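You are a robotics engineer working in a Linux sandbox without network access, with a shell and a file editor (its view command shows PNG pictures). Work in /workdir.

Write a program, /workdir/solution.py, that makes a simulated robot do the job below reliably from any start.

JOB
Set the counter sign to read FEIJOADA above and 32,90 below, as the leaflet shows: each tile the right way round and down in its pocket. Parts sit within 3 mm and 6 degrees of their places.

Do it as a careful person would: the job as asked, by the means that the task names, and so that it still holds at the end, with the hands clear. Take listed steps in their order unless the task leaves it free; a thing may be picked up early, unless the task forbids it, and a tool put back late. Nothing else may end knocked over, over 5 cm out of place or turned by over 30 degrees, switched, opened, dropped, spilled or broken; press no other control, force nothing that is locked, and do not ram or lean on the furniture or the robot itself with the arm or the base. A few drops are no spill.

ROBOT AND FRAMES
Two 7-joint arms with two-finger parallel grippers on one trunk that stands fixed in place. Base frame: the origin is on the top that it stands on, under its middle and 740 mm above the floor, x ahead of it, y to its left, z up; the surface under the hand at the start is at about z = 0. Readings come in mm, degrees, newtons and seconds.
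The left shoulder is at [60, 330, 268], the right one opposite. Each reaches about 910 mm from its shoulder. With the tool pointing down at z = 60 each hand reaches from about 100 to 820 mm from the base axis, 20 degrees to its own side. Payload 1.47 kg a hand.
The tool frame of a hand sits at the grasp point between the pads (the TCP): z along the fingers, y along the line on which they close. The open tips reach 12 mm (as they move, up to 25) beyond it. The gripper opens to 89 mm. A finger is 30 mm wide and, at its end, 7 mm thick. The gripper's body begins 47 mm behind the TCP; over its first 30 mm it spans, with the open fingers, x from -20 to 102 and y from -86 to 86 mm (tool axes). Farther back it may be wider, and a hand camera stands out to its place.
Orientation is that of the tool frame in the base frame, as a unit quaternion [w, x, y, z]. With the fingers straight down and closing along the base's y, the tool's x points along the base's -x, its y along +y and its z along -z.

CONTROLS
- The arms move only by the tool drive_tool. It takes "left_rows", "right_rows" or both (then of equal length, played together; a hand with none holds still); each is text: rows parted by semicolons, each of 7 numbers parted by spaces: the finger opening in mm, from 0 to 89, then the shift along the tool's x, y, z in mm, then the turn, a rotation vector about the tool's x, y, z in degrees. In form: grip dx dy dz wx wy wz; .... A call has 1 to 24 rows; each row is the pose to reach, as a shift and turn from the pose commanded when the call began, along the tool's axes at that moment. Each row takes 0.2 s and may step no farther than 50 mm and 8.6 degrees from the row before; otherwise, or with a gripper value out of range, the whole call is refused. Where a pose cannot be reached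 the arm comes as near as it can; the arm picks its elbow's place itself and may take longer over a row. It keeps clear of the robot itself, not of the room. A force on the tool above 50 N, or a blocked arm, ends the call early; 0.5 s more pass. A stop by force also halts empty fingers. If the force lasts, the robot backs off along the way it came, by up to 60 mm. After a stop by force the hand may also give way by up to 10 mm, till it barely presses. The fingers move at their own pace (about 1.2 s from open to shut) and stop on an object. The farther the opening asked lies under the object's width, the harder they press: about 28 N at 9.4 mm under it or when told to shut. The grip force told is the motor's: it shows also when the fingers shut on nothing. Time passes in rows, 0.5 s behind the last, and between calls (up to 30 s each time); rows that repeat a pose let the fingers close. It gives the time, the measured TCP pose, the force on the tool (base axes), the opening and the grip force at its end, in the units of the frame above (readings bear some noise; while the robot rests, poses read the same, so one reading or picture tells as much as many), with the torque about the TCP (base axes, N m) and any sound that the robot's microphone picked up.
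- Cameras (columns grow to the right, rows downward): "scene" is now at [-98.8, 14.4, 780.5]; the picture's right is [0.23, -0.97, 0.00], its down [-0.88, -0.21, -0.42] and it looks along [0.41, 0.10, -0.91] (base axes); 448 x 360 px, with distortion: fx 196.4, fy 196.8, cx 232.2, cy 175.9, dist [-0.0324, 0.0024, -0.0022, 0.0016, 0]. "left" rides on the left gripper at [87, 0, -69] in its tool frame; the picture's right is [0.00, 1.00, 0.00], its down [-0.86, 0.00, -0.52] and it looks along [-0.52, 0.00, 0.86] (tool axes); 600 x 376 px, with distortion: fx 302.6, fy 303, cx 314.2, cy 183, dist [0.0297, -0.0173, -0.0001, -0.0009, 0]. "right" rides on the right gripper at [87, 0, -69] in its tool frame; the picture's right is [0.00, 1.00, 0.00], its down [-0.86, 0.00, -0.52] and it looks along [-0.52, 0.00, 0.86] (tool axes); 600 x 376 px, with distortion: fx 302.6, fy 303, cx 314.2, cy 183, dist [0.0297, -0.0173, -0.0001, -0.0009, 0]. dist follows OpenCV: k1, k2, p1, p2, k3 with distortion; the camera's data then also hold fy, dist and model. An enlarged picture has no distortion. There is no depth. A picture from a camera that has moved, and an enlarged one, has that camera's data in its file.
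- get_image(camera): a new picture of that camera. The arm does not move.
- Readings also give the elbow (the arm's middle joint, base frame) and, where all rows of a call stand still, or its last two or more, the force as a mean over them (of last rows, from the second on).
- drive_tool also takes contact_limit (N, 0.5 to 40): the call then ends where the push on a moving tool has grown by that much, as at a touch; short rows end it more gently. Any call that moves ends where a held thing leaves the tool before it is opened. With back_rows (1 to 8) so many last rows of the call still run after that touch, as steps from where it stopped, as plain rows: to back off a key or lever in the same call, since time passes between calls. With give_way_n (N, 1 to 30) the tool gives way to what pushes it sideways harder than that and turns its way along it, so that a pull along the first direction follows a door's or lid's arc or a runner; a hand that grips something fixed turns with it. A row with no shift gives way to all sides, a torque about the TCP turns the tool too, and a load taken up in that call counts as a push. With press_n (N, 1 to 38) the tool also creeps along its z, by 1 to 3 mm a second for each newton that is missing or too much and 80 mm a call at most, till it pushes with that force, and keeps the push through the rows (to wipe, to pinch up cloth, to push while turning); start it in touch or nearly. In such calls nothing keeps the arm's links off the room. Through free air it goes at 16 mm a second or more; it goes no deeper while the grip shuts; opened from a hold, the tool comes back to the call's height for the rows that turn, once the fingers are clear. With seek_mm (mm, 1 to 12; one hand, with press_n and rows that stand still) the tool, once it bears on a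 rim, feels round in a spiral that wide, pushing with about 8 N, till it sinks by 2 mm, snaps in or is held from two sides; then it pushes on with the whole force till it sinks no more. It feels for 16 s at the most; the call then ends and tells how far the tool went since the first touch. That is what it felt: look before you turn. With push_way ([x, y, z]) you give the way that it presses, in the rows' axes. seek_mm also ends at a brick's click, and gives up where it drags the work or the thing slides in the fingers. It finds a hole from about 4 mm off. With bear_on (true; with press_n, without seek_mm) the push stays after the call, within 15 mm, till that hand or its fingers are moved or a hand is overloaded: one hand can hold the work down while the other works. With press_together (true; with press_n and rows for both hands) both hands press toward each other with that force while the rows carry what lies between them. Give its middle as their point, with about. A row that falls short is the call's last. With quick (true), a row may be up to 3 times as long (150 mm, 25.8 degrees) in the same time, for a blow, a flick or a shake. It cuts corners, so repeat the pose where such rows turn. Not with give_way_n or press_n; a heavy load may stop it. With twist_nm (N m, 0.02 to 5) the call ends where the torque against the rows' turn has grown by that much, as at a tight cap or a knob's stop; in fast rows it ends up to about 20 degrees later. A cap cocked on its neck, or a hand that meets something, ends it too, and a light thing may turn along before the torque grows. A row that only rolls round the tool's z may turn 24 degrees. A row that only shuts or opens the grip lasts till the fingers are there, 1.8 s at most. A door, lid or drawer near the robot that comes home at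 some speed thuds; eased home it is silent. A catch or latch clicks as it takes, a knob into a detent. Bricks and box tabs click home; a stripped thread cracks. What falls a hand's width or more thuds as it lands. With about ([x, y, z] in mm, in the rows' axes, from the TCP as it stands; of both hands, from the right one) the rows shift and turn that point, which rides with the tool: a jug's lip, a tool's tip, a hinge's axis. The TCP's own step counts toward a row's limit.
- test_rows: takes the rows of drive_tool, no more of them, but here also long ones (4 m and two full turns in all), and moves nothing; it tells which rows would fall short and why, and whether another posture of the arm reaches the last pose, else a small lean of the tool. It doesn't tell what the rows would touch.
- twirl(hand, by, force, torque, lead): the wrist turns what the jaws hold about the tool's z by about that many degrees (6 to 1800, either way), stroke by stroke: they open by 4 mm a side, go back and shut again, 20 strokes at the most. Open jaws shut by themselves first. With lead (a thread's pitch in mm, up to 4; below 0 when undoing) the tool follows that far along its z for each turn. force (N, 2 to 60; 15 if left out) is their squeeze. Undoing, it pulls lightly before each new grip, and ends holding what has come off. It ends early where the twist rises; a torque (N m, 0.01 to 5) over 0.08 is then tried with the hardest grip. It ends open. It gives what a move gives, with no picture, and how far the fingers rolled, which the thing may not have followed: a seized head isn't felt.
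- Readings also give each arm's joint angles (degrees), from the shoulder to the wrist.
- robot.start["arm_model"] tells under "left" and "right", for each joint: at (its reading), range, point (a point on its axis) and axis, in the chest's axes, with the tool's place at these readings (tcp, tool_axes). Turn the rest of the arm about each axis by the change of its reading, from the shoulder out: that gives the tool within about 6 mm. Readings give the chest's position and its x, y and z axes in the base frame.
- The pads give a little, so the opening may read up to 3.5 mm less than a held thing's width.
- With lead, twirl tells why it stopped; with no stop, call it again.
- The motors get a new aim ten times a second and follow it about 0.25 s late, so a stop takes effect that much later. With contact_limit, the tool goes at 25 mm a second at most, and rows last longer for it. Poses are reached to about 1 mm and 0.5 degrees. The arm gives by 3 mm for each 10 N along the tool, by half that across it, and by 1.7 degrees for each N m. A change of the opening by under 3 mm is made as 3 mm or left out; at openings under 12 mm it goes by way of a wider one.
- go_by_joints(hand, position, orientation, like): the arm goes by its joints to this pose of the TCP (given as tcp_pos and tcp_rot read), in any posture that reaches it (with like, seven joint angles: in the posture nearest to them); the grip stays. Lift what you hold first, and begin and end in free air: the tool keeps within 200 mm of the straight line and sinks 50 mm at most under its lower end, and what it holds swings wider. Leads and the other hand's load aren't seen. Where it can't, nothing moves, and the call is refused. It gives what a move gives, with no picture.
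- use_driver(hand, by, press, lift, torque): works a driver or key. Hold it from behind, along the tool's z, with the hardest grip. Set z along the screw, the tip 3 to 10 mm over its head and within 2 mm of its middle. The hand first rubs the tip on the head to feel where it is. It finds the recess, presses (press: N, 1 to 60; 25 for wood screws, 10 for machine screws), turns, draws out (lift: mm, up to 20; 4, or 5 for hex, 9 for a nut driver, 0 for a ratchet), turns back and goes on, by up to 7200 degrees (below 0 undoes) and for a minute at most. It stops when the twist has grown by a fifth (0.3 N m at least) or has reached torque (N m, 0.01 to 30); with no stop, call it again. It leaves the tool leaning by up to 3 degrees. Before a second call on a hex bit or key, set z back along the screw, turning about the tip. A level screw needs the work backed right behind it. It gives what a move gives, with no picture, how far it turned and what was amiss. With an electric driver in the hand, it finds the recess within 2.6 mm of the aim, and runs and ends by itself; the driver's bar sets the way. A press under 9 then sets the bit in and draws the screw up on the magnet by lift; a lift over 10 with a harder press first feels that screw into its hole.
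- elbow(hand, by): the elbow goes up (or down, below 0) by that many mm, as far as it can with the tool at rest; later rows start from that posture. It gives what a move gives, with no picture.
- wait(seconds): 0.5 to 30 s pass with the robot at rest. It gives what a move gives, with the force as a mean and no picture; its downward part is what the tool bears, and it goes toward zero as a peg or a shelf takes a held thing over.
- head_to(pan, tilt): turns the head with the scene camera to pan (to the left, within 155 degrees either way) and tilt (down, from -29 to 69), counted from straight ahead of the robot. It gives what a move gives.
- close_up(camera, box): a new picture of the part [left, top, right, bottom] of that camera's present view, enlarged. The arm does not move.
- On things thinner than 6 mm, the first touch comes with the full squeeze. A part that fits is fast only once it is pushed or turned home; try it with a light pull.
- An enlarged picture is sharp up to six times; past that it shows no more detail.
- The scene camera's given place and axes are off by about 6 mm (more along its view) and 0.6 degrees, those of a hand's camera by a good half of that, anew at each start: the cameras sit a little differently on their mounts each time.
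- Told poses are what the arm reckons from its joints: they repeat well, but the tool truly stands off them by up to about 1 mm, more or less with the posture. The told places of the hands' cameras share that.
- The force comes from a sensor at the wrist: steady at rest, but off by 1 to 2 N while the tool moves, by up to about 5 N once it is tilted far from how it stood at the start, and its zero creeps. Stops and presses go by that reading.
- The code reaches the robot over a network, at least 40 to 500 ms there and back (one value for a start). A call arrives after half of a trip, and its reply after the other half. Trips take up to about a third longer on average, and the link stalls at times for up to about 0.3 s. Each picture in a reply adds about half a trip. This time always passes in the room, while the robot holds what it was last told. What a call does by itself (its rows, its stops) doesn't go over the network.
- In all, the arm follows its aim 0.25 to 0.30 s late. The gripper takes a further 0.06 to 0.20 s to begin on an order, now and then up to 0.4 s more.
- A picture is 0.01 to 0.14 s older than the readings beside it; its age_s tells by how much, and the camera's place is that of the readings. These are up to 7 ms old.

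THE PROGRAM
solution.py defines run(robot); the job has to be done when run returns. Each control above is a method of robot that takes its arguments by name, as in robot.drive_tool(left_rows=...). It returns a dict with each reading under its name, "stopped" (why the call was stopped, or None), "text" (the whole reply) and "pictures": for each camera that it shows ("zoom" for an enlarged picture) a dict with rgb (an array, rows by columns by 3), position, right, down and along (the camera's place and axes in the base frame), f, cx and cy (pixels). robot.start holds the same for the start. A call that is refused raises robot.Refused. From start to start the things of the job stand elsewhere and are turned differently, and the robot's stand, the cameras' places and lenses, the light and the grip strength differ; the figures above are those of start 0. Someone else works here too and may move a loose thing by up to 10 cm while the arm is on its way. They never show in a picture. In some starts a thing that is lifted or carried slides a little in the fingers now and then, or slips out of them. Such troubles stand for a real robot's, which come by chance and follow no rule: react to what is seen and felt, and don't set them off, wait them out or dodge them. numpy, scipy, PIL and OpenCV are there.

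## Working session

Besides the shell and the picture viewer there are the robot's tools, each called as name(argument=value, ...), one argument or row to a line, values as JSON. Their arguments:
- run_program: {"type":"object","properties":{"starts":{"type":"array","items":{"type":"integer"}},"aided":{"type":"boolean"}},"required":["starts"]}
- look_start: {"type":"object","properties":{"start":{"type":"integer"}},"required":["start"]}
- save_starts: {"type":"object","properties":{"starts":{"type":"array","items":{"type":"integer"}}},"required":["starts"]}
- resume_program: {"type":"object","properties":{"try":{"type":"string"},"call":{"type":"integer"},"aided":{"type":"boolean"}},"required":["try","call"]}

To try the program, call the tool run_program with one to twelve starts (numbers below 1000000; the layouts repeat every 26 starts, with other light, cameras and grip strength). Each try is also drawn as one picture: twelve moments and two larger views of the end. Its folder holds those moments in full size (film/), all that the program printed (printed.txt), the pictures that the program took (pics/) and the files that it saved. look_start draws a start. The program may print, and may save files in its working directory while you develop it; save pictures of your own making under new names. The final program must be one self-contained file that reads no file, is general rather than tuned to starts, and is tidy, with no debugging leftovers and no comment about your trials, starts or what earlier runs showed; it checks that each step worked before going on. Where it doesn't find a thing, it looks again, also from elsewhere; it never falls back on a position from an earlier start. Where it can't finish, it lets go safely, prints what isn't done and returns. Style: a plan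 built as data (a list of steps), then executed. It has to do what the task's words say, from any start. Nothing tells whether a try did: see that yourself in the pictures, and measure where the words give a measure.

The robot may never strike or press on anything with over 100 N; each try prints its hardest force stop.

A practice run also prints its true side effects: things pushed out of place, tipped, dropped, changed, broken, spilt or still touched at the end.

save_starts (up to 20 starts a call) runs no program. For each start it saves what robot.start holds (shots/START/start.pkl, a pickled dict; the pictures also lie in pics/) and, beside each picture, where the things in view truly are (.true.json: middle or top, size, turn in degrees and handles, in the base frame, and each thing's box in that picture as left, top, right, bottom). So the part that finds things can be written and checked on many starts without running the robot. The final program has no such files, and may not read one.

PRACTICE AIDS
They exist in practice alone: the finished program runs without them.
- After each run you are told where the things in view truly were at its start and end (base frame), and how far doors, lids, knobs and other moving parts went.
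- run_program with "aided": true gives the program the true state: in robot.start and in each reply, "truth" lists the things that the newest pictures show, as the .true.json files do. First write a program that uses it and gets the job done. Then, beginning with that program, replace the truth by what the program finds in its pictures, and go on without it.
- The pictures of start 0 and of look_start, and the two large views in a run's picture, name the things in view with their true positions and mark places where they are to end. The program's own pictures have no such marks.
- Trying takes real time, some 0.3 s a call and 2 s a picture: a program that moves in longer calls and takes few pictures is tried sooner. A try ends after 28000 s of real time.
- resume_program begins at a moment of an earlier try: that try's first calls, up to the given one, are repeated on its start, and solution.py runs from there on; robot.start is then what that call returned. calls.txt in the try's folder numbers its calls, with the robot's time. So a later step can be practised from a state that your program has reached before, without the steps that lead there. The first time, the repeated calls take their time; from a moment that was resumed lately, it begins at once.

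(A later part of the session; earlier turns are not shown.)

run_program(
  starts=[107,108,109,110,111,112,113],
)

```text
start 107: the program ran to its end; ended at 628 s after 406 calls; force stops 0; side effects: none; picture: runs/037_start107/film.png
truly, at the start (base frame, mm): letter f tile middle [455.0, -197.0, 9.0], turned 33.0 degrees; letter e tile middle [174.0, -146.0, 9.0], turned 110.0 degrees; letter i tile middle [551.0, 439.0, 9.0], turned -48.0 degrees; letter j tile middle [216.0, 384.0, 9.0], turned 90.0 degrees; letter o tile middle [285.0, -104.0, 9.0], turned -95.0 degrees; letter d tile middle [528.0, -252.0, 9.0], turned -103.0 degrees; letter a tile middle [343.0, -307.0, 9.0], turned 142.0 degrees; figure three tile middle [247.0, 478.0, 9.0], turned 157.0 degrees; figure two tile middle [384.0, -188.0, 9.0], turned -179.0 degrees; figure nine tile middle [267.0, -246.0, 9.0], turned -85.0 degrees; figure zero tile middle [348.0, 548.0, 9.0], turned -87.0 degrees; counter sign middle [306.0, 150.0, 36.0], turned -90.0 degrees; sign leaflet middle [606.0, 132.0, 133.0], turned -79.0 degrees; letter r tile middle [420.0, 400.0, 9.0], turned -93.0 degrees
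truly, at the end (base frame, mm): letter f tile middle [327.0, 290.0, 57.0], turned -90.0 degrees; letter e tile middle [327.0, 250.0, 57.0], turned -90.0 degrees; letter i tile middle [327.0, 210.0, 57.0], turned 90.0 degrees; letter j tile middle [326.0, 170.0, 56.0], turned -90.0 degrees; letter o tile middle [327.0, 130.0, 57.0], turned 90.0 degrees; letter a tile middle [327.0, 90.0, 57.0], turned -90.0 degrees; letter d tile middle [326.0, 50.0, 56.0], turned -90.0 degrees; letter a tile middle [326.0, 10.0, 56.0], turned -90.0 degrees; figure three tile middle [257.0, 190.0, 38.0], turned -90.0 degrees; figure two tile middle [257.0, 149.0, 38.0], turned -90.0 degrees; figure nine tile middle [257.0, 94.0, 38.0], turned -90.0 degrees; figure zero tile middle [257.0, 54.0, 38.0], turned -90.0 degrees
set the I: the fingers did not get hold of the tile
All tiles are set.

start 108: the program ran to its end; ended at 746 s after 435 calls; force stops 0; side effects: none; picture: runs/037_start108/film.png
truly, at the start (base frame, mm): letter f tile middle [524.0, -288.0, 9.0], turned -129.0 degrees; letter e tile middle [132.0, -101.0, 9.0], turned 105.0 degrees; letter i tile middle [564.0, 317.0, 9.0], turned -5.0 degrees; letter j tile middle [243.0, 308.0, 9.0], turned -96.0 degrees; letter o tile middle [358.0, -223.0, 9.0], turned -63.0 degrees; letter a tile middle [328.0, 315.0, 9.0], turned -168.0 degrees; letter d tile middle [350.0, -471.0, 9.0], turned -121.0 degrees; figure three tile middle [124.0, 208.0, 9.0], turned 130.0 degrees; figure two tile middle [400.0, -320.0, 9.0], turned 173.0 degrees; figure nine tile middle [275.0, -227.0, 9.0], turned -86.0 degrees; figure zero tile middle [502.0, 441.0, 9.0], turned -110.0 degrees; sign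 leaflet middle [575.0, -18.0, 133.0], turned -92.0 degrees; counter sign middle [306.0, 50.0, 36.0], turned -90.0 degrees; letter r tile middle [420.0, 300.0, 9.0], turned -93.0 degrees
truly, at the end (base frame, mm): letter f tile middle [326.0, 190.0, 56.0], turned -90.0 degrees; letter e tile middle [327.0, 150.0, 57.0], turned -90.0 degrees; letter i tile middle [326.0, 110.0, 56.0], turned -90.0 degrees; letter j tile middle [326.0, 70.0, 56.0], turned -90.0 degrees; letter o tile middle [327.0, 30.0, 57.0], turned -90.0 degrees; letter a tile middle [326.0, -10.0, 56.0], turned -90.0 degrees; letter d tile middle [326.0, -50.0, 56.0], turned -90.0 degrees; letter a tile middle [327.0, -90.0, 57.0], turned -90.0 degrees; figure three tile middle [257.0, 90.0, 38.0], turned -90.0 degrees; figure two tile middle [257.0, 50.0, 38.0], turned -90.0 degrees; figure nine tile middle [257.0, -6.0, 38.0], turned -90.0 degrees; figure zero tile middle [257.0, -46.0, 38.0], turned -91.0 degrees
set the J: the tile did not go down into its pocket
set the D: the D slipped out of the fingers
All tiles are set.

start 109: the program ran to its end; ended at 756 s after 405 calls; force stops 0; side effects: none; picture: runs/037_start109/film.png
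truly, at the start (base frame, mm): letter f tile middle [328.0, -108.0, 9.0], turned -41.0 degrees; letter e tile middle [-2.0, 104.0, 9.0], turned -129.0 degrees; letter i tile middle [459.0, 652.0, 9.0], turned 105.0 degrees; letter j tile middle [156.0, 547.0, 9.0], turned 19.0 degrees; letter o tile middle [313.0, 68.0, 9.0], turned -118.0 degrees; letter a tile middle [137.0, 636.0, 9.0], turned -133.0 degrees; letter d tile middle [197.0, -68.0, 9.0], turned 97.0 degrees; letter a tile middle [129.0, -170.0, 9.0], turned -93.0 degrees; figure three tile middle [103.0, 425.0, 9.0], turned -8.0 degrees; figure two tile middle [299.0, -40.0, 9.0], turned -34.0 degrees; figure nine tile middle [80.0, -108.0, 9.0], turned 6.0 degrees; figure zero tile middle [370.0, 736.0, 9.0], turned 49.0 degrees; letter p tile middle [200.0, 710.0, 9.0], turned -100.0 degrees; sign leaflet middle [562.0, 264.0, 133.0], turned -86.0 degrees; figure five tile middle [285.0, 630.0, 9.0], turned -83.0 degrees; counter sign middle [256.0, 300.0, 36.0], turned -90.0 degrees
truly, at the end (base frame, mm): letter f tile middle [277.0, 440.0, 57.0], turned -90.0 degrees; letter e tile middle [276.0, 400.0, 56.0], turned -90.0 degrees; letter i tile middle [276.0, 360.0, 57.0], turned 90.0 degrees; letter j tile middle [277.0, 320.0, 57.0], turned -90.0 degrees; letter o tile middle [276.0, 280.0, 57.0], turned -91.0 degrees; letter a tile middle [276.0, 240.0, 56.0], turned -90.0 degrees; letter d tile middle [276.0, 200.0, 57.0], turned -91.0 degrees; letter a tile middle [277.0, 160.0, 57.0], turned -91.0 degrees; figure three tile middle [208.0, 340.0, 38.0], turned -90.0 degrees; figure two tile middle [208.0, 300.0, 38.0], turned -90.0 degrees; figure nine tile middle [207.0, 244.0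, 38.0], turned -90.0 degrees; figure zero tile middle [207.0, 204.0, 38.0], turned 90.0 degrees
All tiles are set.

start 110: the program ran to its end; ended at 776 s after 458 calls; force stops 0; side effects: none; picture: runs/037_start110/film.png
truly, at the start (base frame, mm): letter f tile middle [440.0, -286.0, 9.0], turned 17.0 degrees; letter e tile middle [94.0, -203.0, 9.0], turned -164.0 degrees; letter i tile middle [512.0, 323.0, 9.0], turned 160.0 degrees; letter j tile middle [202.0, 235.0, 9.0], turned -25.0 degrees; letter o tile middle [273.0, -224.0, 9.0], turned -121.0 degrees; letter a tile middle [44.0, 234.0, 9.0], turned 75.0 degrees; figure three tile middle [134.0, 222.0, 9.0], turned 54.0 degrees; figure two tile middle [372.0, -321.0, 9.0], turned 63.0 degrees; figure nine tile middle [183.0, -257.0, 9.0], turned -111.0 degrees; figure zero tile middle [437.0, 444.0, 9.0], turned -52.0 degrees; sign leaflet middle [560.0, -18.0, 133.0], turned -84.0 degrees; counter sign middle [256.0, 0.0, 36.0], turned -90.0 degrees; letter r tile middle [370.0, 250.0, 9.0], turned -93.0 degrees
truly, at the end (base frame, mm): letter f tile middle [276.0, 140.0, 56.0], turned -90.0 degrees; letter e tile middle [277.0, 100.0, 57.0], turned -90.0 degrees; letter i tile middle [276.0, 60.0, 57.0], turned 90.0 degrees; letter j tile middle [276.0, 20.0, 56.0], turned -90.0 degrees; letter o tile middle [276.0, -20.0, 57.0], turned 90.0 degrees; letter a tile middle [276.0, -60.0, 56.0], turned -90.0 degrees; letter d tile middle [276.0, -100.0, 57.0], turned -90.0 degrees; letter a tile middle [276.0, -140.0, 56.0], turned -90.0 degrees; figure three tile middle [207.0, 40.0, 38.0], turned -90.0 degrees; figure two tile middle [207.0, 0.0, 38.0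], turned -90.0 degrees; figure nine tile middle [207.0, -56.0, 38.0], turned -90.0 degrees; figure zero tile middle [207.0, -96.0, 38.0], turned -90.0 degrees
set the J: the fingers did not get hold of the tile
set the 0: the 0 slipped out of the fingers
All tiles are set.

start 111: the program ran to its end; ended at 620 s after 393 calls; force stops 0; side effects: none; picture: runs/037_start111/film.png
truly, at the start (base frame, mm): letter f tile middle [477.0, -77.0, 9.0], turned 72.0 degrees; letter e tile middle [213.0, -124.0, 9.0], turned 140.0 degrees; letter i tile middle [500.0, 561.0, 9.0], turned 63.0 degrees; letter o tile middle [372.0, -2.0, 9.0], turned -156.0 degrees; letter a tile middle [356.0, 520.0, 9.0], turned -91.0 degrees; letter d tile middle [479.0, -249.0, 9.0], turned 74.0 degrees; letter a tile middle [164.0, -218.0, 9.0], turned 93.0 degrees; figure two tile middle [312.0, -87.0, 9.0], turned 39.0 degrees; figure nine tile middle [251.0, 31.0, 9.0], turned -70.0 degrees; figure zero tile middle [413.0, 597.0, 9.0], turned -88.0 degrees; sign leaflet middle [556.0, 246.0, 133.0], turned -86.0 degrees; counter sign middle [306.0, 250.0, 36.0], turned -90.0 degrees; letter r tile middle [420.0, 500.0, 9.0], turned -93.0 degrees
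truly, at the end (base frame, mm): letter f tile middle [327.0, 390.0, 57.0], turned -90.0 degrees; letter e tile middle [326.0, 350.0, 56.0], turned -90.0 degrees; letter i tile middle [327.0, 310.0, 57.0], turned 90.0 degrees; letter j tile middle [327.0, 270.0, 57.0], turned -90.0 degrees; letter o tile middle [327.0, 230.0, 57.0], turned -90.0 degrees; letter a tile middle [327.0, 190.0, 57.0], turned -90.0 degrees; letter d tile middle [327.0, 150.0, 57.0], turned -90.0 degrees; letter a tile middle [326.0, 110.0, 57.0], turned -90.0 degrees; figure three tile middle [257.0, 290.0, 38.0], turned -89.0 degrees; figure two tile middle [257.0, 250.0, 38.0], turned -90.0 degrees; figure nine tile middle [257.0, 194.0, 38.0], turned -90.0 degrees; figure zero tile middle [257.0, 154.0, 38.0], turned 90.0 degrees
the left arm found no clear way
set the 2: the left arm found no clear way
All tiles are set.

start 112: the program ran to its end; ended at 685 s after 436 calls; force stops 0; side effects: none; picture: runs/037_start112/film.png
truly, at the start (base frame, mm): letter f tile middle [483.0, -256.0, 9.0], turned 42.0 degrees; letter e tile middle [176.0, -148.0, 9.0], turned -159.0 degrees; letter i tile middle [449.0, 383.0, 9.0], turned 44.0 degrees; letter j tile middle [348.0, 230.0, 9.0], turned -174.0 degrees; letter o tile middle [303.0, -237.0, 9.0], turned -148.0 degrees; letter a tile middle [176.0, 317.0, 9.0], turned 36.0 degrees; letter d tile middle [196.0, -238.0, 9.0], turned -178.0 degrees; letter a tile middle [77.0, -243.0, 9.0], turned -26.0 degrees; figure three tile middle [268.0, 238.0, 9.0], turned -28.0 degrees; figure two tile middle [439.0, -326.0, 9.0], turned -172.0 degrees; figure nine tile middle [252.0, -308.0, 9.0], turned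 148.0 degrees; figure zero tile middle [355.0, 433.0, 9.0], turned 62.0 degrees; sign leaflet middle [580.0, 32.0, 133.0], turned -85.0 degrees; counter sign middle [306.0, 0.0, 36.0], turned -90.0 degrees; letter r tile middle [420.0, 250.0, 9.0], turned -93.0 degrees
truly, at the end (base frame, mm): letter f tile middle [327.0, 140.0, 57.0], turned -90.0 degrees; letter e tile middle [327.0, 100.0, 57.0], turned -90.0 degrees; letter i tile middle [327.0, 60.0, 57.0], turned -90.0 degrees; letter j tile middle [327.0, 20.0, 57.0], turned -90.0 degrees; letter o tile middle [326.0, -20.0, 56.0], turned 90.0 degrees; letter a tile middle [327.0, -60.0, 57.0], turned -90.0 degrees; letter d tile middle [326.0, -100.0, 56.0], turned -90.0 degrees; letter a tile middle [326.0, -140.0, 56.0], turned -90.0 degrees; figure three tile middle [257.0, 40.0, 38.0], turned -90.0 degrees; figure two tile middle [257.0, 0.0, 38.0], turned -90.0 degrees; figure nine tile middle [257.0, -56.0, 38.0], turned -90.0 degrees; figure zero tile middle [257.0, -96.0, 38.0], turned -90.0 degrees
set the J: the tile needs another grasp
the right arm found no clear way
All tiles are set.

start 113: the program ran to its end; ended at 790 s after 470 calls; force stops 0; side effects: none; picture: runs/037_start113/film.png
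truly, at the start (base frame, mm): letter f tile middle [423.0, -507.0, 9.0], turned 99.0 degrees; letter e tile middle [176.0, -332.0, 9.0], turned 93.0 degrees; letter i tile middle [558.0, 221.0, 9.0], turned 168.0 degrees; letter j tile middle [266.0, 125.0, 9.0], turned 62.0 degrees; letter o tile middle [314.0, -357.0, 9.0], turned -4.0 degrees; letter a tile middle [70.0, 116.0, 9.0], turned 148.0 degrees; letter d tile middle [254.0, -571.0, 9.0], turned 53.0 degrees; letter a tile middle [74.0, -485.0, 9.0], turned -114.0 degrees; figure three tile middle [109.0, 2.0, 9.0], turned -41.0 degrees; figure two tile middle [338.0, -476.0, 9.0], turned -150.0 degrees; figure nine tile middle [230.0, -405.0, 9.0], turned 24.0 degrees; figure zero tile middle [380.0, 289.0, 9.0], turned 5.0 degrees; sign leaflet middle [538.0, -193.0, 133.0], turned -106.0 degrees; counter sign middle [256.0, -100.0, 36.0], turned -90.0 degrees; letter r tile middle [370.0, 150.0, 9.0], turned -93.0 degrees; figure five tile middle [285.0, 230.0, 9.0], turned -83.0 degrees
truly, at the end (base frame, mm): letter f tile middle [277.0, 40.0, 57.0], turned -90.0 degrees; letter e tile middle [277.0, 0.0, 57.0], turned -90.0 degrees; letter i tile middle [276.0, -40.0, 57.0], turned 90.0 degrees; letter j tile middle [276.0, -80.0, 56.0], turned -90.0 degrees; letter o tile middle [276.0, -120.0, 56.0], turned -90.0 degrees; letter a tile middle [276.0, -160.0, 56.0], turned -90.0 degrees; letter d tile middle [276.0, -200.0, 57.0], turned -90.0 degrees; letter a tile middle [276.0, -240.0, 57.0], turned -90.0 degrees; figure three tile middle [207.0, -60.0, 38.0], turned -90.0 degrees; figure two tile middle [207.0, -100.0, 38.0], turned -90.0 degrees; figure nine tile middle [207.0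, -156.0, 38.0], turned -90.0 degrees; figure zero tile middle [207.0, -196.0, 38.0], turned -90.0 degrees
the left arm found no clear way
the right arm found no clear way
set the A: the tile does not sit in its pocket
All tiles are set.
```

View /workdir/runs/037_start108/film.png

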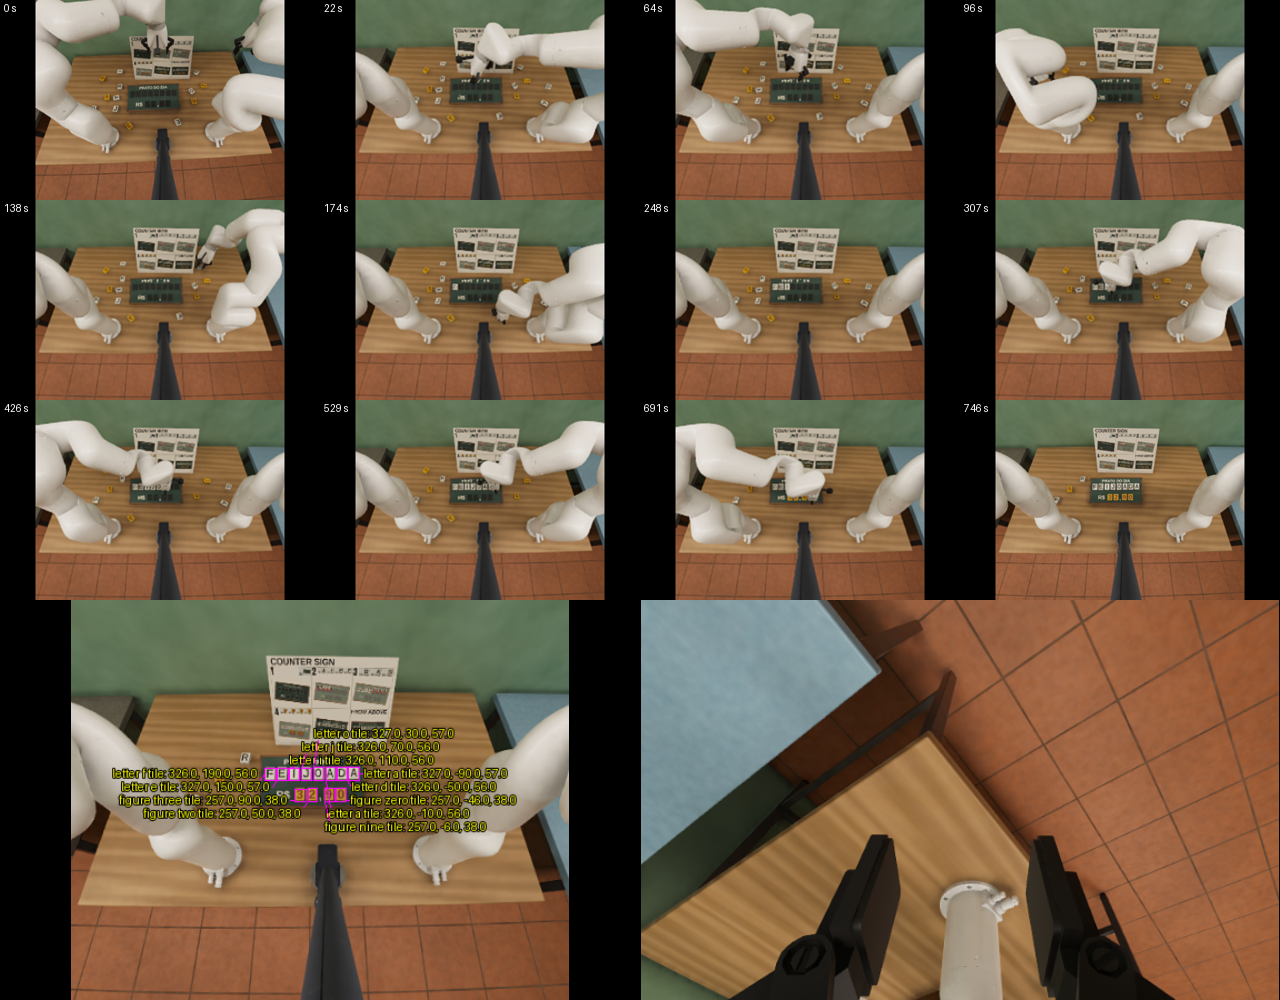

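View /workdir/runs/037_start110/film.png

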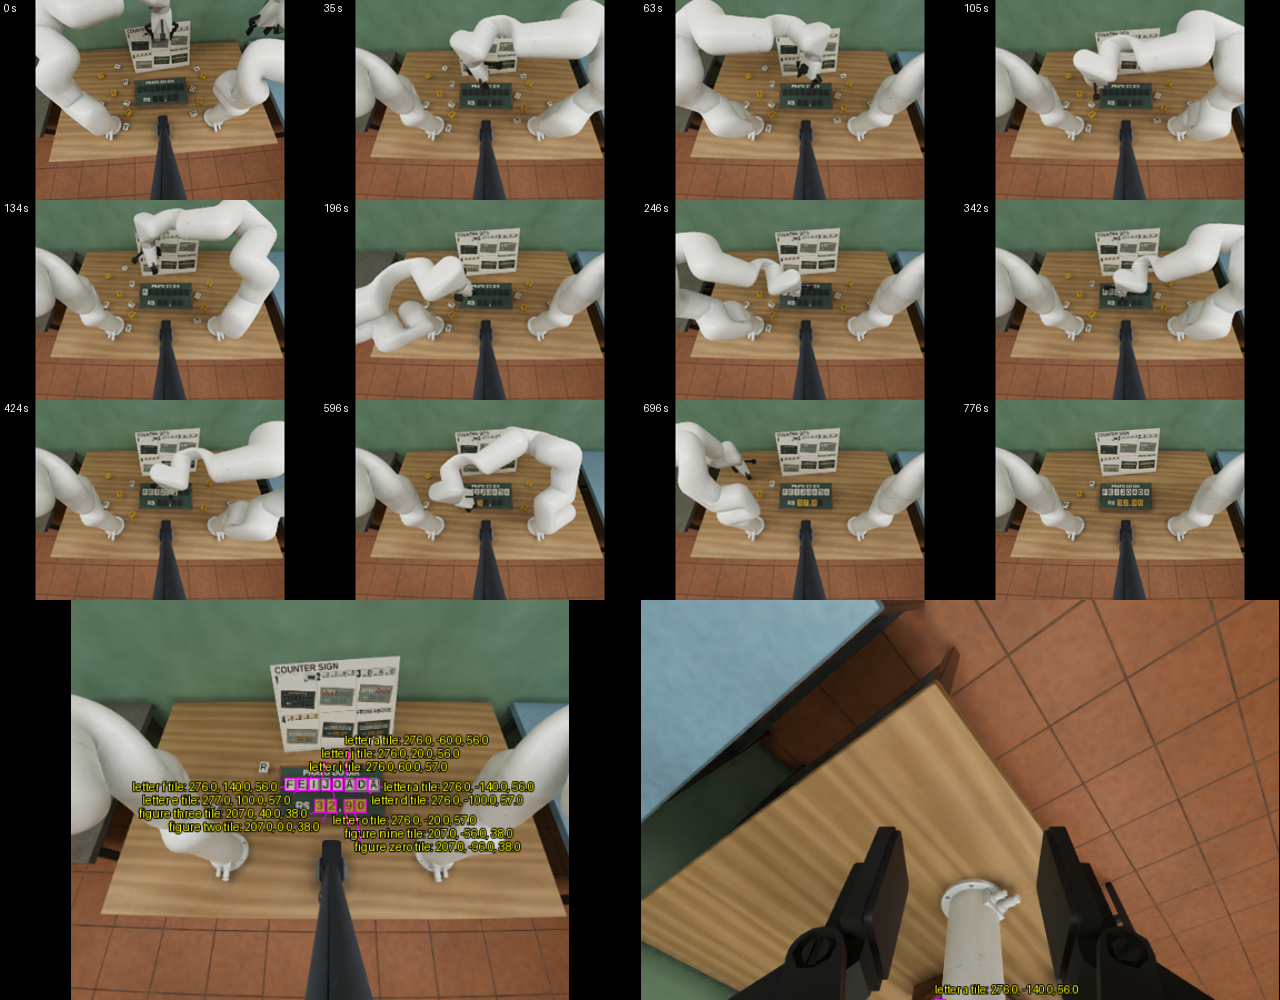

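View /workdir/runs/037_start113/film.png

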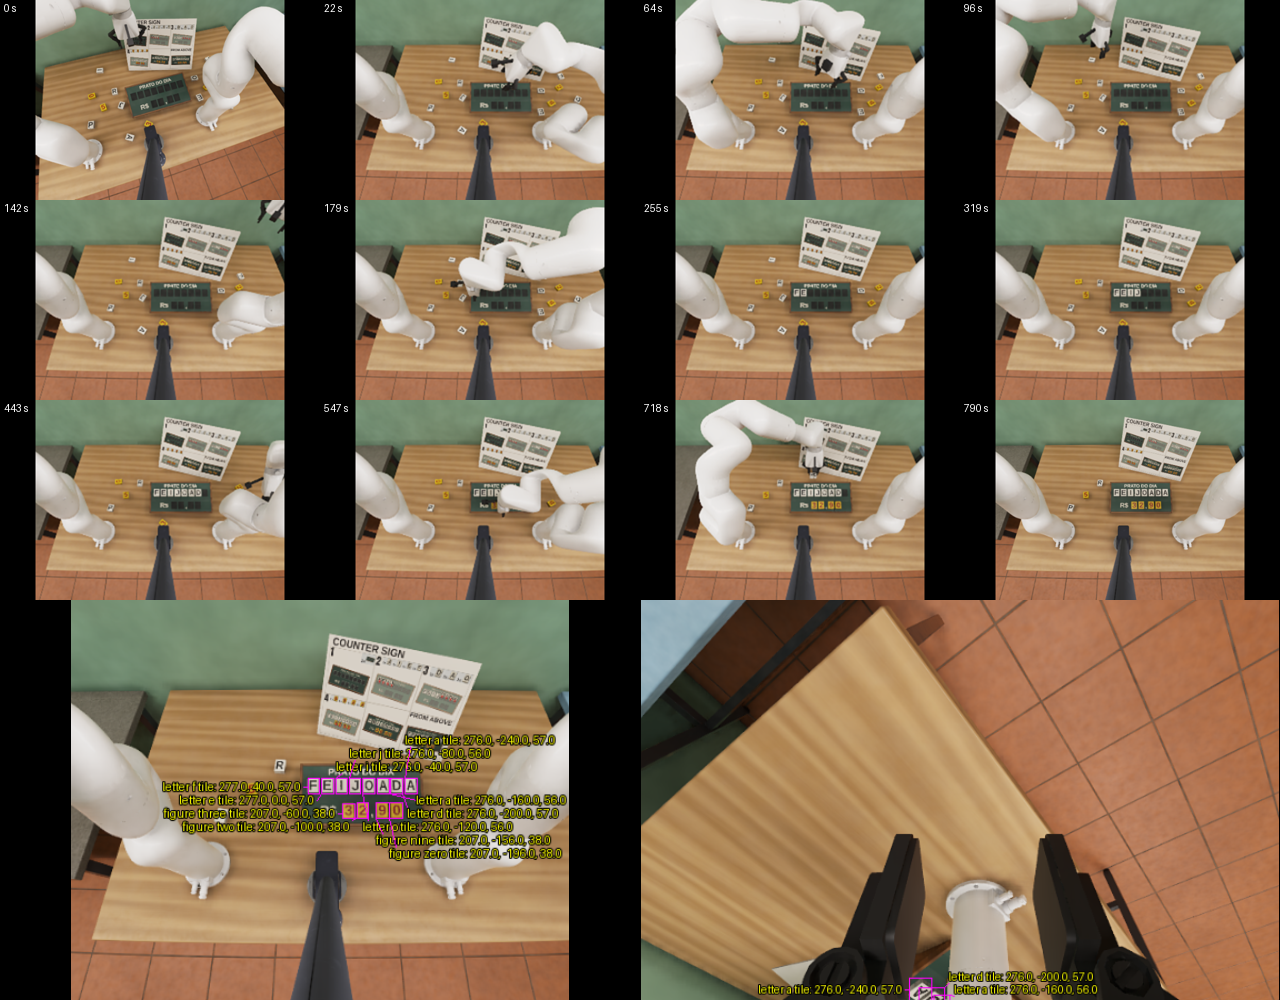

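```bash
cd /workdir && for d in runs/035_* runs/036_* runs/037_*; do echo "== $d: $(tr '\n' '|' < $d/printed.txt)"; done; ls runs/037_start109 runs/037_start109/film; ls runs/037_start109/pics | tail -12
```

```text
== runs/035_start88: All tiles are set.|
== runs/035_start89: All tiles are set.|
== runs/035_start90: the left arm found no clear way|the right arm found no clear way|the right arm found no clear way|All tiles are set.|
== runs/035_start91: set the O: the O slipped out of the fingers|set the 9: the 9 slipped out of the fingers|All tiles are set.|
== runs/035_start92: set the D: the fingers did not get hold of the tile|All tiles are set.|
== runs/035_start93: the left arm found no clear way|set the A: the A slipped out of the fingers|set the 2: the 2 slipped out of the fingers|All tiles are set.|
== runs/035_start94: the left arm found no clear way|All tiles are set.|
== runs/035_start95: the right arm found no clear way|All tiles are set.|
== runs/035_start96: the left arm found no clear way|All tiles are set.|
== runs/035_start97: set the A: the tile does not lie well in the fingers|All tiles are set.|
== runs/035_start98: set the F: the fingers did not get hold of the tile|All tiles are set.|
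== runs/035_start99: set the E: the tile needs another grasp|the left arm found no clear way|the right arm found no clear way|the right arm found no clear way|All tiles are set.|
== runs/036_start100: set the F: the F slipped out of the fingers|All tiles are set.|
== runs/036_start101: set the 3: the fingers did not get hold of the tile|All tiles are set.|
== runs/036_start102: the left arm found no clear way|set the A: the arm can't go in this way|All tiles are set.|
== runs/036_start103: All tiles are set.|
== runs/036_start104: the left arm found no clear way|All tiles are set.|
== runs/036_start105: the left arm found no clear way|set the F: the fingers did not get hold of the tile|All tiles are set.|
== runs/036_start106: set the A: the tile needs another grasp|set the 3: the tile needs another grasp|the left arm found no clear way|the right arm found no clear way|All tiles are set.|
== runs/037_start107: set the I: the fingers did not get hold of the tile|All tiles are set.|
== runs/037_start108: set the J: the tile did not go down into its pocket|set the D: the D slipped out of the fingers|All tiles are set.|
== runs/037_start109: All tiles are set.|
== runs/037_start110: set the J: the fingers did not get hold of the tile|set the 0: the 0 slipped out of the fingers|All tiles are set.|
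== runs/037_start111: the left arm found no clear way|set the 2: the left arm found no clear way|All tiles are set.|
== runs/037_start112: set the J: the tile needs another grasp|the right arm found no clear way|All tiles are set.|
== runs/037_start113: the left arm found no clear way|the right arm found no clear way|set the A: the tile does not sit in its pocket|All tiles are set.|
runs/037_start109:
calls.txt
film
film.png
pics
printed.txt
solution.py

runs/037_start109/film:
00_0s.png
01_22s.png
02_62s.png
03_92s.png
04_134s.png
05_172s.png
06_251s.png
07_313s.png
08_432s.png
09_536s.png
10_696s.png
11_756s.png
434_left.json
434_left.png
437_left.json
437_left.png
443_left.json
443_left.png
446_left.json
446_left.png
449_left.json
449_left.png
452_left.json
452_left.png
```

```bash
cd /workdir && wc -l runs/037_start113/calls.txt && awk 'NR>=255 && NR<=470' runs/037_start113/calls.txt | cut -c1-150 | head -230
```

```text
466 runs/037_start113/calls.txt
255 452.7 s drive_tool
256 454.3 s drive_tool
257 455.9 s drive_tool
258 458.9 s go_by_joints
259 461.2 s go_by_joints
260 461.3 s test_rows
261 462.3 s wait
262 462.4 s get_image
263 466.6 s drive_tool
264 467.4 s drive_tool
265 469.5 s drive_tool
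266 470.8 s drive_tool
267 472.4 s drive_tool
268 473.5 s wait
269 473.6 s get_image
270 478.9 s go_by_joints
271 481.9 s go_by_joints
272 483.2 s go_by_joints
273 483.3 s test_rows
274 484.6 s drive_tool
275 485.7 s wait
276 485.8 s get_image
277 490.1 s go_by_joints
278 493.0 s go_by_joints
279 495.8 s go_by_joints
280 495.9 s test_rows
281 496.9 s drive_tool
282 498.0 s wait
283 498.1 s get_image
284 501.2 s drive_tool
285 503.1 s drive_tool
286 504.5 s drive_tool
287 506.1 s drive_tool
288 507.8 s go_by_joints
289 507.9 s test_rows
290 508.9 s wait
291 509.0 s get_image
292 512.6 s drive_tool
293 513.4 s drive_tool
294 515.2 s drive_tool
295 517.0 s drive_tool
296 518.7 s drive_tool
297 519.8 s wait
298 519.8 s get_image
299 522.6 s go_by_joints
300 522.7 s test_rows
301 523.9 s drive_tool
302 525.0 s wait
303 525.1 s get_image
304 527.8 s drive_tool
305 529.6 s drive_tool
306 531.1 s drive_tool
307 532.7 s drive_tool
308 534.0 s go_by_joints
309 536.6 s go_by_joints
310 536.7 s test_rows
311 537.8 s wait
312 537.9 s get_image
313 541.5 s drive_tool
314 542.3 s drive_tool
315 544.0 s drive_tool
316 544.9 s drive_tool
317 546.6 s drive_tool
318 547.4 s drive_tool
319 549.1 s drive_tool
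320 550.0 s drive_tool
321 551.8 s drive_tool
322 552.8 s drive_tool
323 554.5 s drive_tool
324 555.5 s wait
325 555.6 s get_image
326 561.3 s go_by_joints
327 563.6 s go_by_joints
328 565.9 s go_by_joints
329 566.0 s test_rows
330 567.4 s drive_tool
331 568.5 s wait
332 568.5 s get_image
333 571.2 s drive_tool
334 573.0 s drive_tool
335 574.5 s drive_tool
336 576.1 s drive_tool
337 580.2 s go_by_joints
338 583.9 s go_by_joints
339 586.6 s go_by_joints
340 588.9 s go_by_joints
341 591.3 s go_by_joints
342 592.6 s go_by_joints
343 592.7 s test_rows
344 593.8 s wait
345 593.9 s get_image
346 597.4 s drive_tool
347 598.3 s drive_tool
348 600.4 s drive_tool
349 601.7 s drive_tool
350 603.3 s drive_tool
351 604.4 s wait
352 604.5 s get_image
353 607.2 s go_by_joints
354 610.7 s go_by_joints
355 614.3 s go_by_joints
356 617.1 s go_by_joints
357 620.2 s go_by_joints
358 620.3 s test_rows
359 621.3 s drive_tool
360 622.4 s wait
361 622.5 s get_image
362 625.9 s drive_tool
363 627.7 s drive_tool
364 629.3 s drive_tool
365 631.0 s drive_tool
366 633.1 s go_by_joints
367 635.4 s go_by_joints
368 635.5 s test_rows
369 636.6 s wait
370 636.6 s get_image
371 640.9 s drive_tool
372 641.8 s drive_tool
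373 643.5 s drive_tool
374 644.3 s drive_tool
375 646.2 s drive_tool
376 647.2 s drive_tool
377 648.9 s drive_tool
378 649.9 s wait
379 650.0 s get_image
380 653.5 s go_by_joints
381 654.6 s wait
382 654.7 s get_image
383 658.8 s go_by_joints
384 662.5 s go_by_joints
385 663.6 s wait
386 663.7 s get_image
387 665.1 s go_by_joints
388 666.1 s wait
389 666.2 s get_image
390 667.5 s go_by_joints
391 668.6 s wait
392 668.7 s get_image
393 670.1 s go_by_joints
394 671.2 s wait
395 671.2 s get_image
396 674.1 s go_by_joints
397 676.8 s go_by_joints
398 677.9 s wait
399 678.0 s get_image
400 681.3 s go_by_joints
401 682.4 s wait
402 682.5 s get_image
403 689.3 s go_by_joints
404 693.1 s go_by_joints
405 694.2 s go_by_joints
406 694.3 s test_rows
407 695.5 s drive_tool
408 696.6 s wait
409 696.7 s get_image
410 699.5 s drive_tool
411 701.4 s drive_tool
412 702.8 s drive_tool
413 704.4 s drive_tool
414 707.7 s go_by_joints
415 710.5 s go_by_joints
416 713.3 s go_by_joints
417 714.4 s go_by_joints
418 714.5 s test_rows
419 715.6 s wait
420 715.6 s get_image
421 718.2 s drive_tool
422 720.1 s drive_tool
423 721.3 s drive_tool
424 723.0 s drive_tool
425 724.2 s go_by_joints
426 724.3 s test_rows
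427 725.4 s wait
428 725.5 s get_image
429 728.3 s drive_tool
430 730.1 s drive_tool
431 731.6 s drive_tool
432 733.2 s drive_tool
433 734.5 s go_by_joints
434 738.2 s go_by_joints
435 741.8 s go_by_joints
436 741.9 s test_rows
437 743.0 s wait
438 743.1 s get_image
439 746.7 s drive_tool
440 747.6 s drive_tool
441 749.4 s drive_tool
442 750.4 s drive_tool
443 752.1 s drive_tool
444 753.1 s wait
445 753.2 s get_image
446 757.0 s go_by_joints
447 760.6 s go_by_joints
448 761.7 s wait
449 761.8 s get_image
450 765.9 s go_by_joints
451 769.6 s go_by_joints
452 770.7 s wait
453 770.7 s get_image
454 772.1 s go_by_joints
455 773.2 s wait
456 773.3 s get_image
457 775.3 s go_by_joints
458 776.3 s wait
459 776.4 s get_image
460 778.7 s go_by_joints
461 779.7 s wait
462 779.8 s get_image
463 781.1 s go_by_joints
464 784.5 s go_by_joints
465 787.8 s go_by_joints
466 790.1 s go_by_joints
```

```bash
cd /workdir && ls src && wc -l src/* && cat build.py && grep -n "does not sit in its pocket" -r src
```

```text
glyph_block.txt
p0_head.py
p1_geom.py
p2_vision.py
p3_body.py
p4_plan.py
p5_hands.py
p6_job.py
   50 src/glyph_block.txt
   33 src/p0_head.py
  115 src/p1_geom.py
  422 src/p2_vision.py
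  255 src/p3_body.py
  320 src/p4_plan.py
   93 src/p5_hands.py
  641 src/p6_job.py
 1929 total
import glob,sys,ast,re
s=''.join(open(f).read() for f in sorted(glob.glob('/workdir/src/p*.py')))
s=s.replace('@GLYPHS@\n',open('/workdir/src/glyph_block.txt').read())
open('/workdir/sol.py','w').write(s)
def strip(s):
    lines=s.split('\n'); drop=set()
    def is_note(n): return isinstance(n,ast.Expr) and any(isinstance(c,ast.Call) and getattr(c.func,'id','')=='note' for c in ast.walk(n))
    for n in ast.walk(ast.parse(s)):
        if isinstance(n,ast.FunctionDef) and n.name in('note','print'): drop|=set(range(n.lineno-1,n.end_lineno+2))
        elif is_note(n) or isinstance(n,ast.If) and all(map(is_note,n.body)) and not n.orelse or isinstance(n,ast.Assign) and getattr(n.targets[0],'id','')=='new':
            drop|=set(range(n.lineno-1,n.end_lineno))
    s='\n'.join(l for i,l in enumerate(lines) if i not in drop)
    s=s.replace('''                except Setback as why:
                    refused''','''                except Setback:
                    refused''')
    return s.rstrip()+'\n'
if len(sys.argv)>1:
    for f in sys.argv[1:]:
        if f=='final': s=strip(s)
        elif f!='logged': s+='\n\n'+open(f).read()
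    open('/workdir/solution.py','w').write(s)
src/p6_job.py:483:            raise Setback("the tile does not sit in its pocket")
```

```bash
cd /workdir && sed -n 1,330p src/p6_job.py
```

```text
# ------------------------------------------------------------------------------ the job

SHOVE = (120, 120, 45)      # how far the sign may have been moved and turned between two looks
EFFORTS = ((330, 0), (np.inf, 0), (np.inf, 3), (np.inf, 7))     # a grasp's cost limit, and slack


def note(*words):
    open("log.txt", "a").write(" ".join(map(str, words)) + "\n")


def print(*words):
    note(*words)
    str(words[0]).startswith(("Not done", "All")) and __import__("builtins").print(*words)


class Job:
    """The steps of the job. Each one tells whether its aim was seen to be reached."""

    def __init__(self, robot):
        self.body, self.scene, self.reader = Body(robot), Scene(), Reader()
        self.arms = {hand: Arm(robot.start, hand) for hand in SIDES}
        self.planner = Planner(self.arms, self.scene)
        self.busy = "left"          # the hand in use; the other one is parked
        self.held = None            # the tile in that hand, and its grasp
        self.hint = None            # where a tile was last lost
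        self.located = False        # the whole sign was seen since a tile was last lowered
        self.cramped = set()        # the pockets whose tiles had no easy grasp
        self.upset = set()          # the characters whose tiles may no longer lie flat
        self.passed = []            # places to pass over while another tile is searched for
        self.inspected = set()      # the pockets seen to be right since a tile was last touched

    # Getting about.

    def balls(self, hand):
        load = self.held[1].load if self.held and hand == self.busy else None
        return hand_balls(self.body.gap(hand), load)

    def check_hold(self):
        if self.held and self.body.gap(self.busy) < self.held[1].width - 4:
            glyph, self.held = self.held[0].glyph, None
            self.lose(self.body.pose(self.busy)[:3, 3])
            note("   SLIP", self.body.pose(self.busy)[:3].round(2).tolist(), self.body.reading["clock"])
            raise Setback(f"the {glyph} slipped out of the fingers")

    def drive(self, poses, **options):
        """Take the busy hand straight through the poses; tells why it was stopped, or None."""
        stopped = self.body.drive(self.busy, poses, **options)
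        self.check_hold()
        return stopped

    def lose(self, place):
        self.hint = place
        self.scene.forget_view()

    def forget(self, tile):
        self.scene.remove(tile)
        self.lose(tile.place)

    def move(self, hand, goal):
        """Take an arm to a posture by a clear way."""
        body, arm, refused = self.body, self.arms[hand], []
        other = body.posture(next(name for name in SIDES if name != hand))
        while len(refused) < 4:
            if abs(body.posture(hand) - goal).max() < 1.5:
                return
            way = self.planner.way(hand, body.posture(hand), goal, self.balls(hand), other, refused)
            if way is None:
                break
            for before, posture in way:
                try:
                    stopped = body.swing(hand, posture, arm.tool(posture))
                except Setback as why:
                    note("   move:", str(why)[:50], before.round(), posture.round())
                    refused.append(np.array([before, posture]))
                    break
                self.check_hold()
                if stopped:
                    note("   STOP:", stopped, before.round(), posture.round(), body.posture(hand))
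                    body.swing(hand, before, arm.tool(before))
                    raise Setback(f"the {hand} arm was stopped on its way: {stopped}")
            else:
                return
        raise Setback(f"the {hand} arm found no clear way")

    def travel(self, hand, posture):
        """Take an arm to a posture, with the other arm parked."""
        if hand != self.busy:
            self.move(self.busy, PARKED)
            self.busy = hand
        self.move(hand, posture)

    def hover(self, reach):
        """Go to where a reach begins, and make sure that the arm can follow it."""
        held = self.held
        try:
            self.travel(reach.hand, reach.posture)
            if not self.body.can_drive(reach.hand, reach.poses[1:]):
                note("   ", self.body.reading["text"][:130])
                raise Setback("the arm can't go in this way")
        except Setback:
            if self.held is held:
                self.planner.bar(reach)
            raise

    def go_in(self, reach):
        """Go down a reach as far as it is free; tells how far the tool stays off its end."""
        _, close, end = reach.poses
        self.inspected.clear()
        if not self.drive([close], contact_limit=8):
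            self.drive([end], contact_limit=8)
        note("   in", bool(self.body.reading["stopped"]), as_six(inv(end) @ self.body.pose(reach.hand)).round(1))
        return apart(end, self.body.pose(reach.hand))[0]

    def back_out(self, up):
        self.drive(approach(self.body.aims[self.busy], up)[1::-1])

    # Looking.

    def tiles_in(self, picture, wanted=None):
        """The loose tiles that a picture shows on the table and on the sign. A wanted one that is
        not among them is looked for more closely and, if it may have been upset, as a leaning
        and as a tumbled one."""
        scene, reader, eye, found = self.scene, self.reader, picture.pose[:3, 3], []

        def is_new(point):
            taken = self.passed + [tile.place for tile in found]
            return scene.is_vacant(point) and all(norm(point - place) > 22 for place in taken)

        def on_view(point):
            return is_new(point) and scene.on_view(eye, point[None])[0]

        def in_the_open(point):
            return on_view(point) and not shaded(eye, point[None], TRUNK)[0]

        def on_sign(point):
            return is_new(point) and (abs(apply(inv(scene.face), point)[:2]) < SIGN_HALF).all()

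        def add(tile):
            if tile and is_new(tile.place):
                found.append(tile)

        def read(plane, spots, spread, is_open):
            for spot in filter(is_open, spots):
                add(reader.read(picture, shift(*(spot - plane[:3, 3])) @ plane, spread))

        def lacking():
            return wanted and all(tile.glyph != wanted for tile in found)

        for tile in scene.tiles_with(wanted):
            if tile.place[2] > TILE[2] + 3 and is_face_up(tile.pose):
                add(reader.read(picture, tile.pose, LOOSE))
        grounds = shift(*eye[:2]), scene.face @ shift(z=-POCKET[2] / 2)
        table, sign = (ground @ shift(z=TILE[2]) for ground in grounds)
        low, high = reader.spots(picture, table, 420), reader.spots(picture, sign, 200)
        read(table, low, FLAT, on_view)
        read(sign, np.vstack([high, scene.seats]), LOOSE, on_sign)
        if lacking():
            read(table, reader.lookalikes(picture, wanted, table, 420), FLAT, on_view)
            read(sign, reader.lookalikes(picture, wanted, sign, 200), LOOSE, on_sign)
        for spot in itertools.chain(filter(on_view, low), filter(on_sign, high)):
            if lacking() and wanted in self.upset:
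                add(reader.propped(picture, wanted, spot))
        if lacking() and wanted in self.upset:
            add(reader.tumbled(picture, wanted, grounds[0], 420, in_the_open)
                or reader.tumbled(picture, wanted, grounds[1], 200, on_sign))
        return found

    def take_in(self, picture, wanted=None):
        """Note the loose tiles that a picture shows, and which part of the table it shows."""
        scene, eye, hand = self.scene, picture.pose[:3, 3], picture.camera
        found = self.tiles_in(picture, wanted)
        new = [(t.glyph, *t.place.round().tolist(), float(round(t.pose[2, 2], 1))) for t in found if not any(
            o.glyph == t.glyph and norm(o.place - t.place) < 5 for o in scene.tiles)]
        new and note("   saw", new)
        for tile in found:
            near = [old for old in scene.tiles if norm(old.place - tile.place) < 22]
            if all(tile.sharpness > min(0.8 * old.sharpness, 1.0) for old in near):
                scene.tiles = [old for old in scene.tiles if old not in near and (
                    old.glyph != tile.glyph or TEXT.count(tile.glyph) > 1)] + [tile]
        fingers = carried(self.body.pose(hand)[None], self.balls(hand))[0]
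        shading = np.vstack([self.planner.other_parts(hand),
                             fingers[norm(fingers[:, :3] - eye, axis=1) > 70]])
        points = scene.unseen
        scene.unseen = points[~picture.shows(points, 38) | scene.hides(eye, points)
                              | shaded(eye, points, shading)
                              | (norm(points - eye, axis=1) > min(480, 1.7 * eye[2]))]
        return found

    def look_down(self, point, heading=None, hands=None, distances=(290, 380)):
        """A picture of a point from above, by the first hand that can take one, or None."""
        hands = hands or sorted(SIDES, key=lambda name: name != self.busy)
        for hand in hands[:1] if self.held else hands:
            posture = self.planner.view(hand, point, heading, distances)
            if posture is not None:
                try:
                    self.travel(hand, posture)
                except Setback as why:
                    print(why)
                    continue
                if not self.held:
                    self.body.grip(hand, max(self.body.orders[hand], 40))
                return self.body.picture(hand)
        return None

    def find(self, glyph):
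        """The leftmost loose tile with this character. Till as many show as are still needed,
        the table is searched, and then once more from other sides."""
        scene = self.scene
        needed = TEXT.count(glyph) - sum(TEXT[pocket] == glyph for pocket in scene.seated)
        for heading in (None, 150):
            while len(scene.unseen) and len(scene.tiles_with(glyph)) < needed:
                near = scene.face[:3, 3] if self.hint is None else self.hint
                points = scene.unseen
                weights = np.exp(-norm(points - near, axis=1) / (130 if self.hint is None else 60))
                point = points[np.argmax((norm(points[:, None] - points, axis=2) < 130) @ weights)]
                picture = self.look_down(point, heading)
                note("   search", glyph, point.round(), len(points), bool(picture))
                if picture:
                    self.take_in(picture, glyph)
                scene.unseen = scene.unseen[norm(scene.unseen - point, axis=1) > 70]
                for tile in scene.tiles_with(glyph):
                    if not is_face_up(tile.pose):
                        self.look_closer(tile)
            if len(scene.tiles_with(glyph)) >= needed:
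                break
            scene.forget_view()
            self.upset.add(glyph)
        self.hint = None
        if not scene.tiles_with(glyph):
            self.passed.clear()
            raise Impasse(f"no tile {glyph} is to be seen within reach")
        return max(scene.tiles_with(glyph), key=lambda tile: tile.place[1])

    def look_closer(self, tile):
        """Replace a tile that was seen from afar with what shows there from close by; tells
        whether there was such a look."""
        picture = tile.sharpness < 1.2 and self.look_down(tile.place, distances=(190, 230))
        if picture:
            self.scene.remove(tile)
            self.take_in(picture, tile.glyph)
        return bool(picture)

    def check_face(self, picture, tile):
        """Make sure that a tile on edge has its face to the camera, if it is thought to."""
        if picture.facing(tile.pose) > 0.3 and not self.reader.shows_face(
                picture, tile.glyph, tile.pose):
            if not tile.sharpness:
                self.forget(tile)
            tile.pose, tile.sharpness = about_face(tile.pose), 0.0
            raise Setback("the tile's face is not on this side")

    def look_again(self, picture, tile, reach):
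        """The tile as the hand that hovers over it sees it, if it is still about there."""
        found = self.take_in(picture, tile.glyph)
        angles = (0, 180) if tile.glyph in EITHER_WAY_UP else (0,)
        for seen, angle in itertools.product(found, angles):
            pose = seen.pose @ turn(Z, angle)
            if seen.glyph == tile.glyph and np.less(apart(pose, tile.pose), (20, 12)).all():
                seen.pose = pose
                return seen
        if tile in self.scene.tiles:
            self.forget(tile)
            self.planner.bar(reach)
        raise Setback("the tile was not where it had been seen")

    def measure_sign(self, picture):
        """The sign's face as a picture shows it, or None where it is not near its known place."""
        scene = self.scene
        here, elsewhere = (find_sign(picture, scene.sign, halves, scene.seated)[1]
                           for halves in ((0, 0, 0), (40, 64, 9)))
        if here < max(elsewhere - 0.1, 0.25):
            note("   sign gone", here, elsewhere, scene.sign)
            return None
        face, marks = fit_sign(picture, scene.face, set(range(len(POCKETS))) - scene.seated,
                               (1.5, 1.5, 0.4, 0.05, 0.05, 0.4))
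        note("   sign", as_six(inv(scene.face) @ face).round(2)[[0, 1, 2, 5]], len(marks))
        if len(marks) < 8:
            return None
        scene.face = on_table(place_of(face @ inv(FACE))) @ FACE
        return face

    def locate_sign(self):
        """Look at the whole sign, in case it was moved."""
        scene = self.scene
        for heading in (180, 120, 240):
            picture = self.look_down(scene.face[:3, 3], heading)
            place, score = (find_sign(picture, scene.sign, SHOVE, scene.seated) if picture
                            else (None, 0))
            note("   locate", place, scene.sign, score)
            if score > 0.6:
                if (abs(place - scene.sign) > (7, 7, 2.5)).any():
                    scene.face = on_table(place) @ FACE
                self.measure_sign(picture)
                self.located = True
                return
        raise Setback("the sign is not to be seen")

    def measure_grasp(self, picture):
        """Find how the tile truly lies in the fingers; tells whether it shows there."""
        tile, grasp = self.held
        tool = self.body.pose(self.busy)
        pads, pose = tool @ shift(z=20), tool @ grasp.load
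        slides = nudge(grid(span(12, 2), [0], span(12, 2), [0], span(36, 6), [0]))
        poses = pads @ slides @ inv(pads) @ pose
        scores = self.reader.scores(picture, tile.glyph, poses)[:, 0]
        clamped = abs(grasp.pose[:2, 1]) > 0.7
        fits = [self.reader.fit(picture, tile.glyph, guess, np.r_[
                    np.where(clamped, 0.5, 2), 1.5, np.where(clamped, roll, 0.2), 0.2])
                for guess, roll in ((pose, 0.7), (poses[scores.argmax()], 6))]
        scores = [self.reader.score(picture, tile.glyph, fit) for fit in fits]
        fit = fits[int(scores[1] > scores[0] + 0.02)]
        note("   held", tile.glyph, as_six(inv(pose) @ fit).round(2), np.round(scores, 2),
             round(grasp.pose[0, 0], 2))
        if max(scores) > 0.75:
            self.held = tile, replace(grasp, pose=inv(fit) @ tool)
        return max(scores) > 0.75

    def is_seated(self, picture, pocket):
        """Whether a picture from close by shows the right tile level and down in a pocket."""
        glyph, place = TEXT[pocket], self.scene.face @ seat(pocket)
        if picture.sharpness(place[:3, 3]) < 1.2:
            return False
        poses = place @ on_table(grid(span(6, 1.5), span(6, 1.5), [0]))
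        guess = poses[self.reader.scores(picture, glyph, poses).argmax()]
        pose = self.reader.fit(picture, glyph, guess, (3, 3, 2, 3, 3, 6))
        six, score = as_six(inv(place) @ pose), self.reader.score(picture, glyph, pose)
        note("   seated", glyph, six.round(1), round(score, 2))
        return score > 0.75 and norm(six[:2]) < 7 and six[2] < 1.5 and norm(six[3:]) < 5

    # Handling a tile.
```

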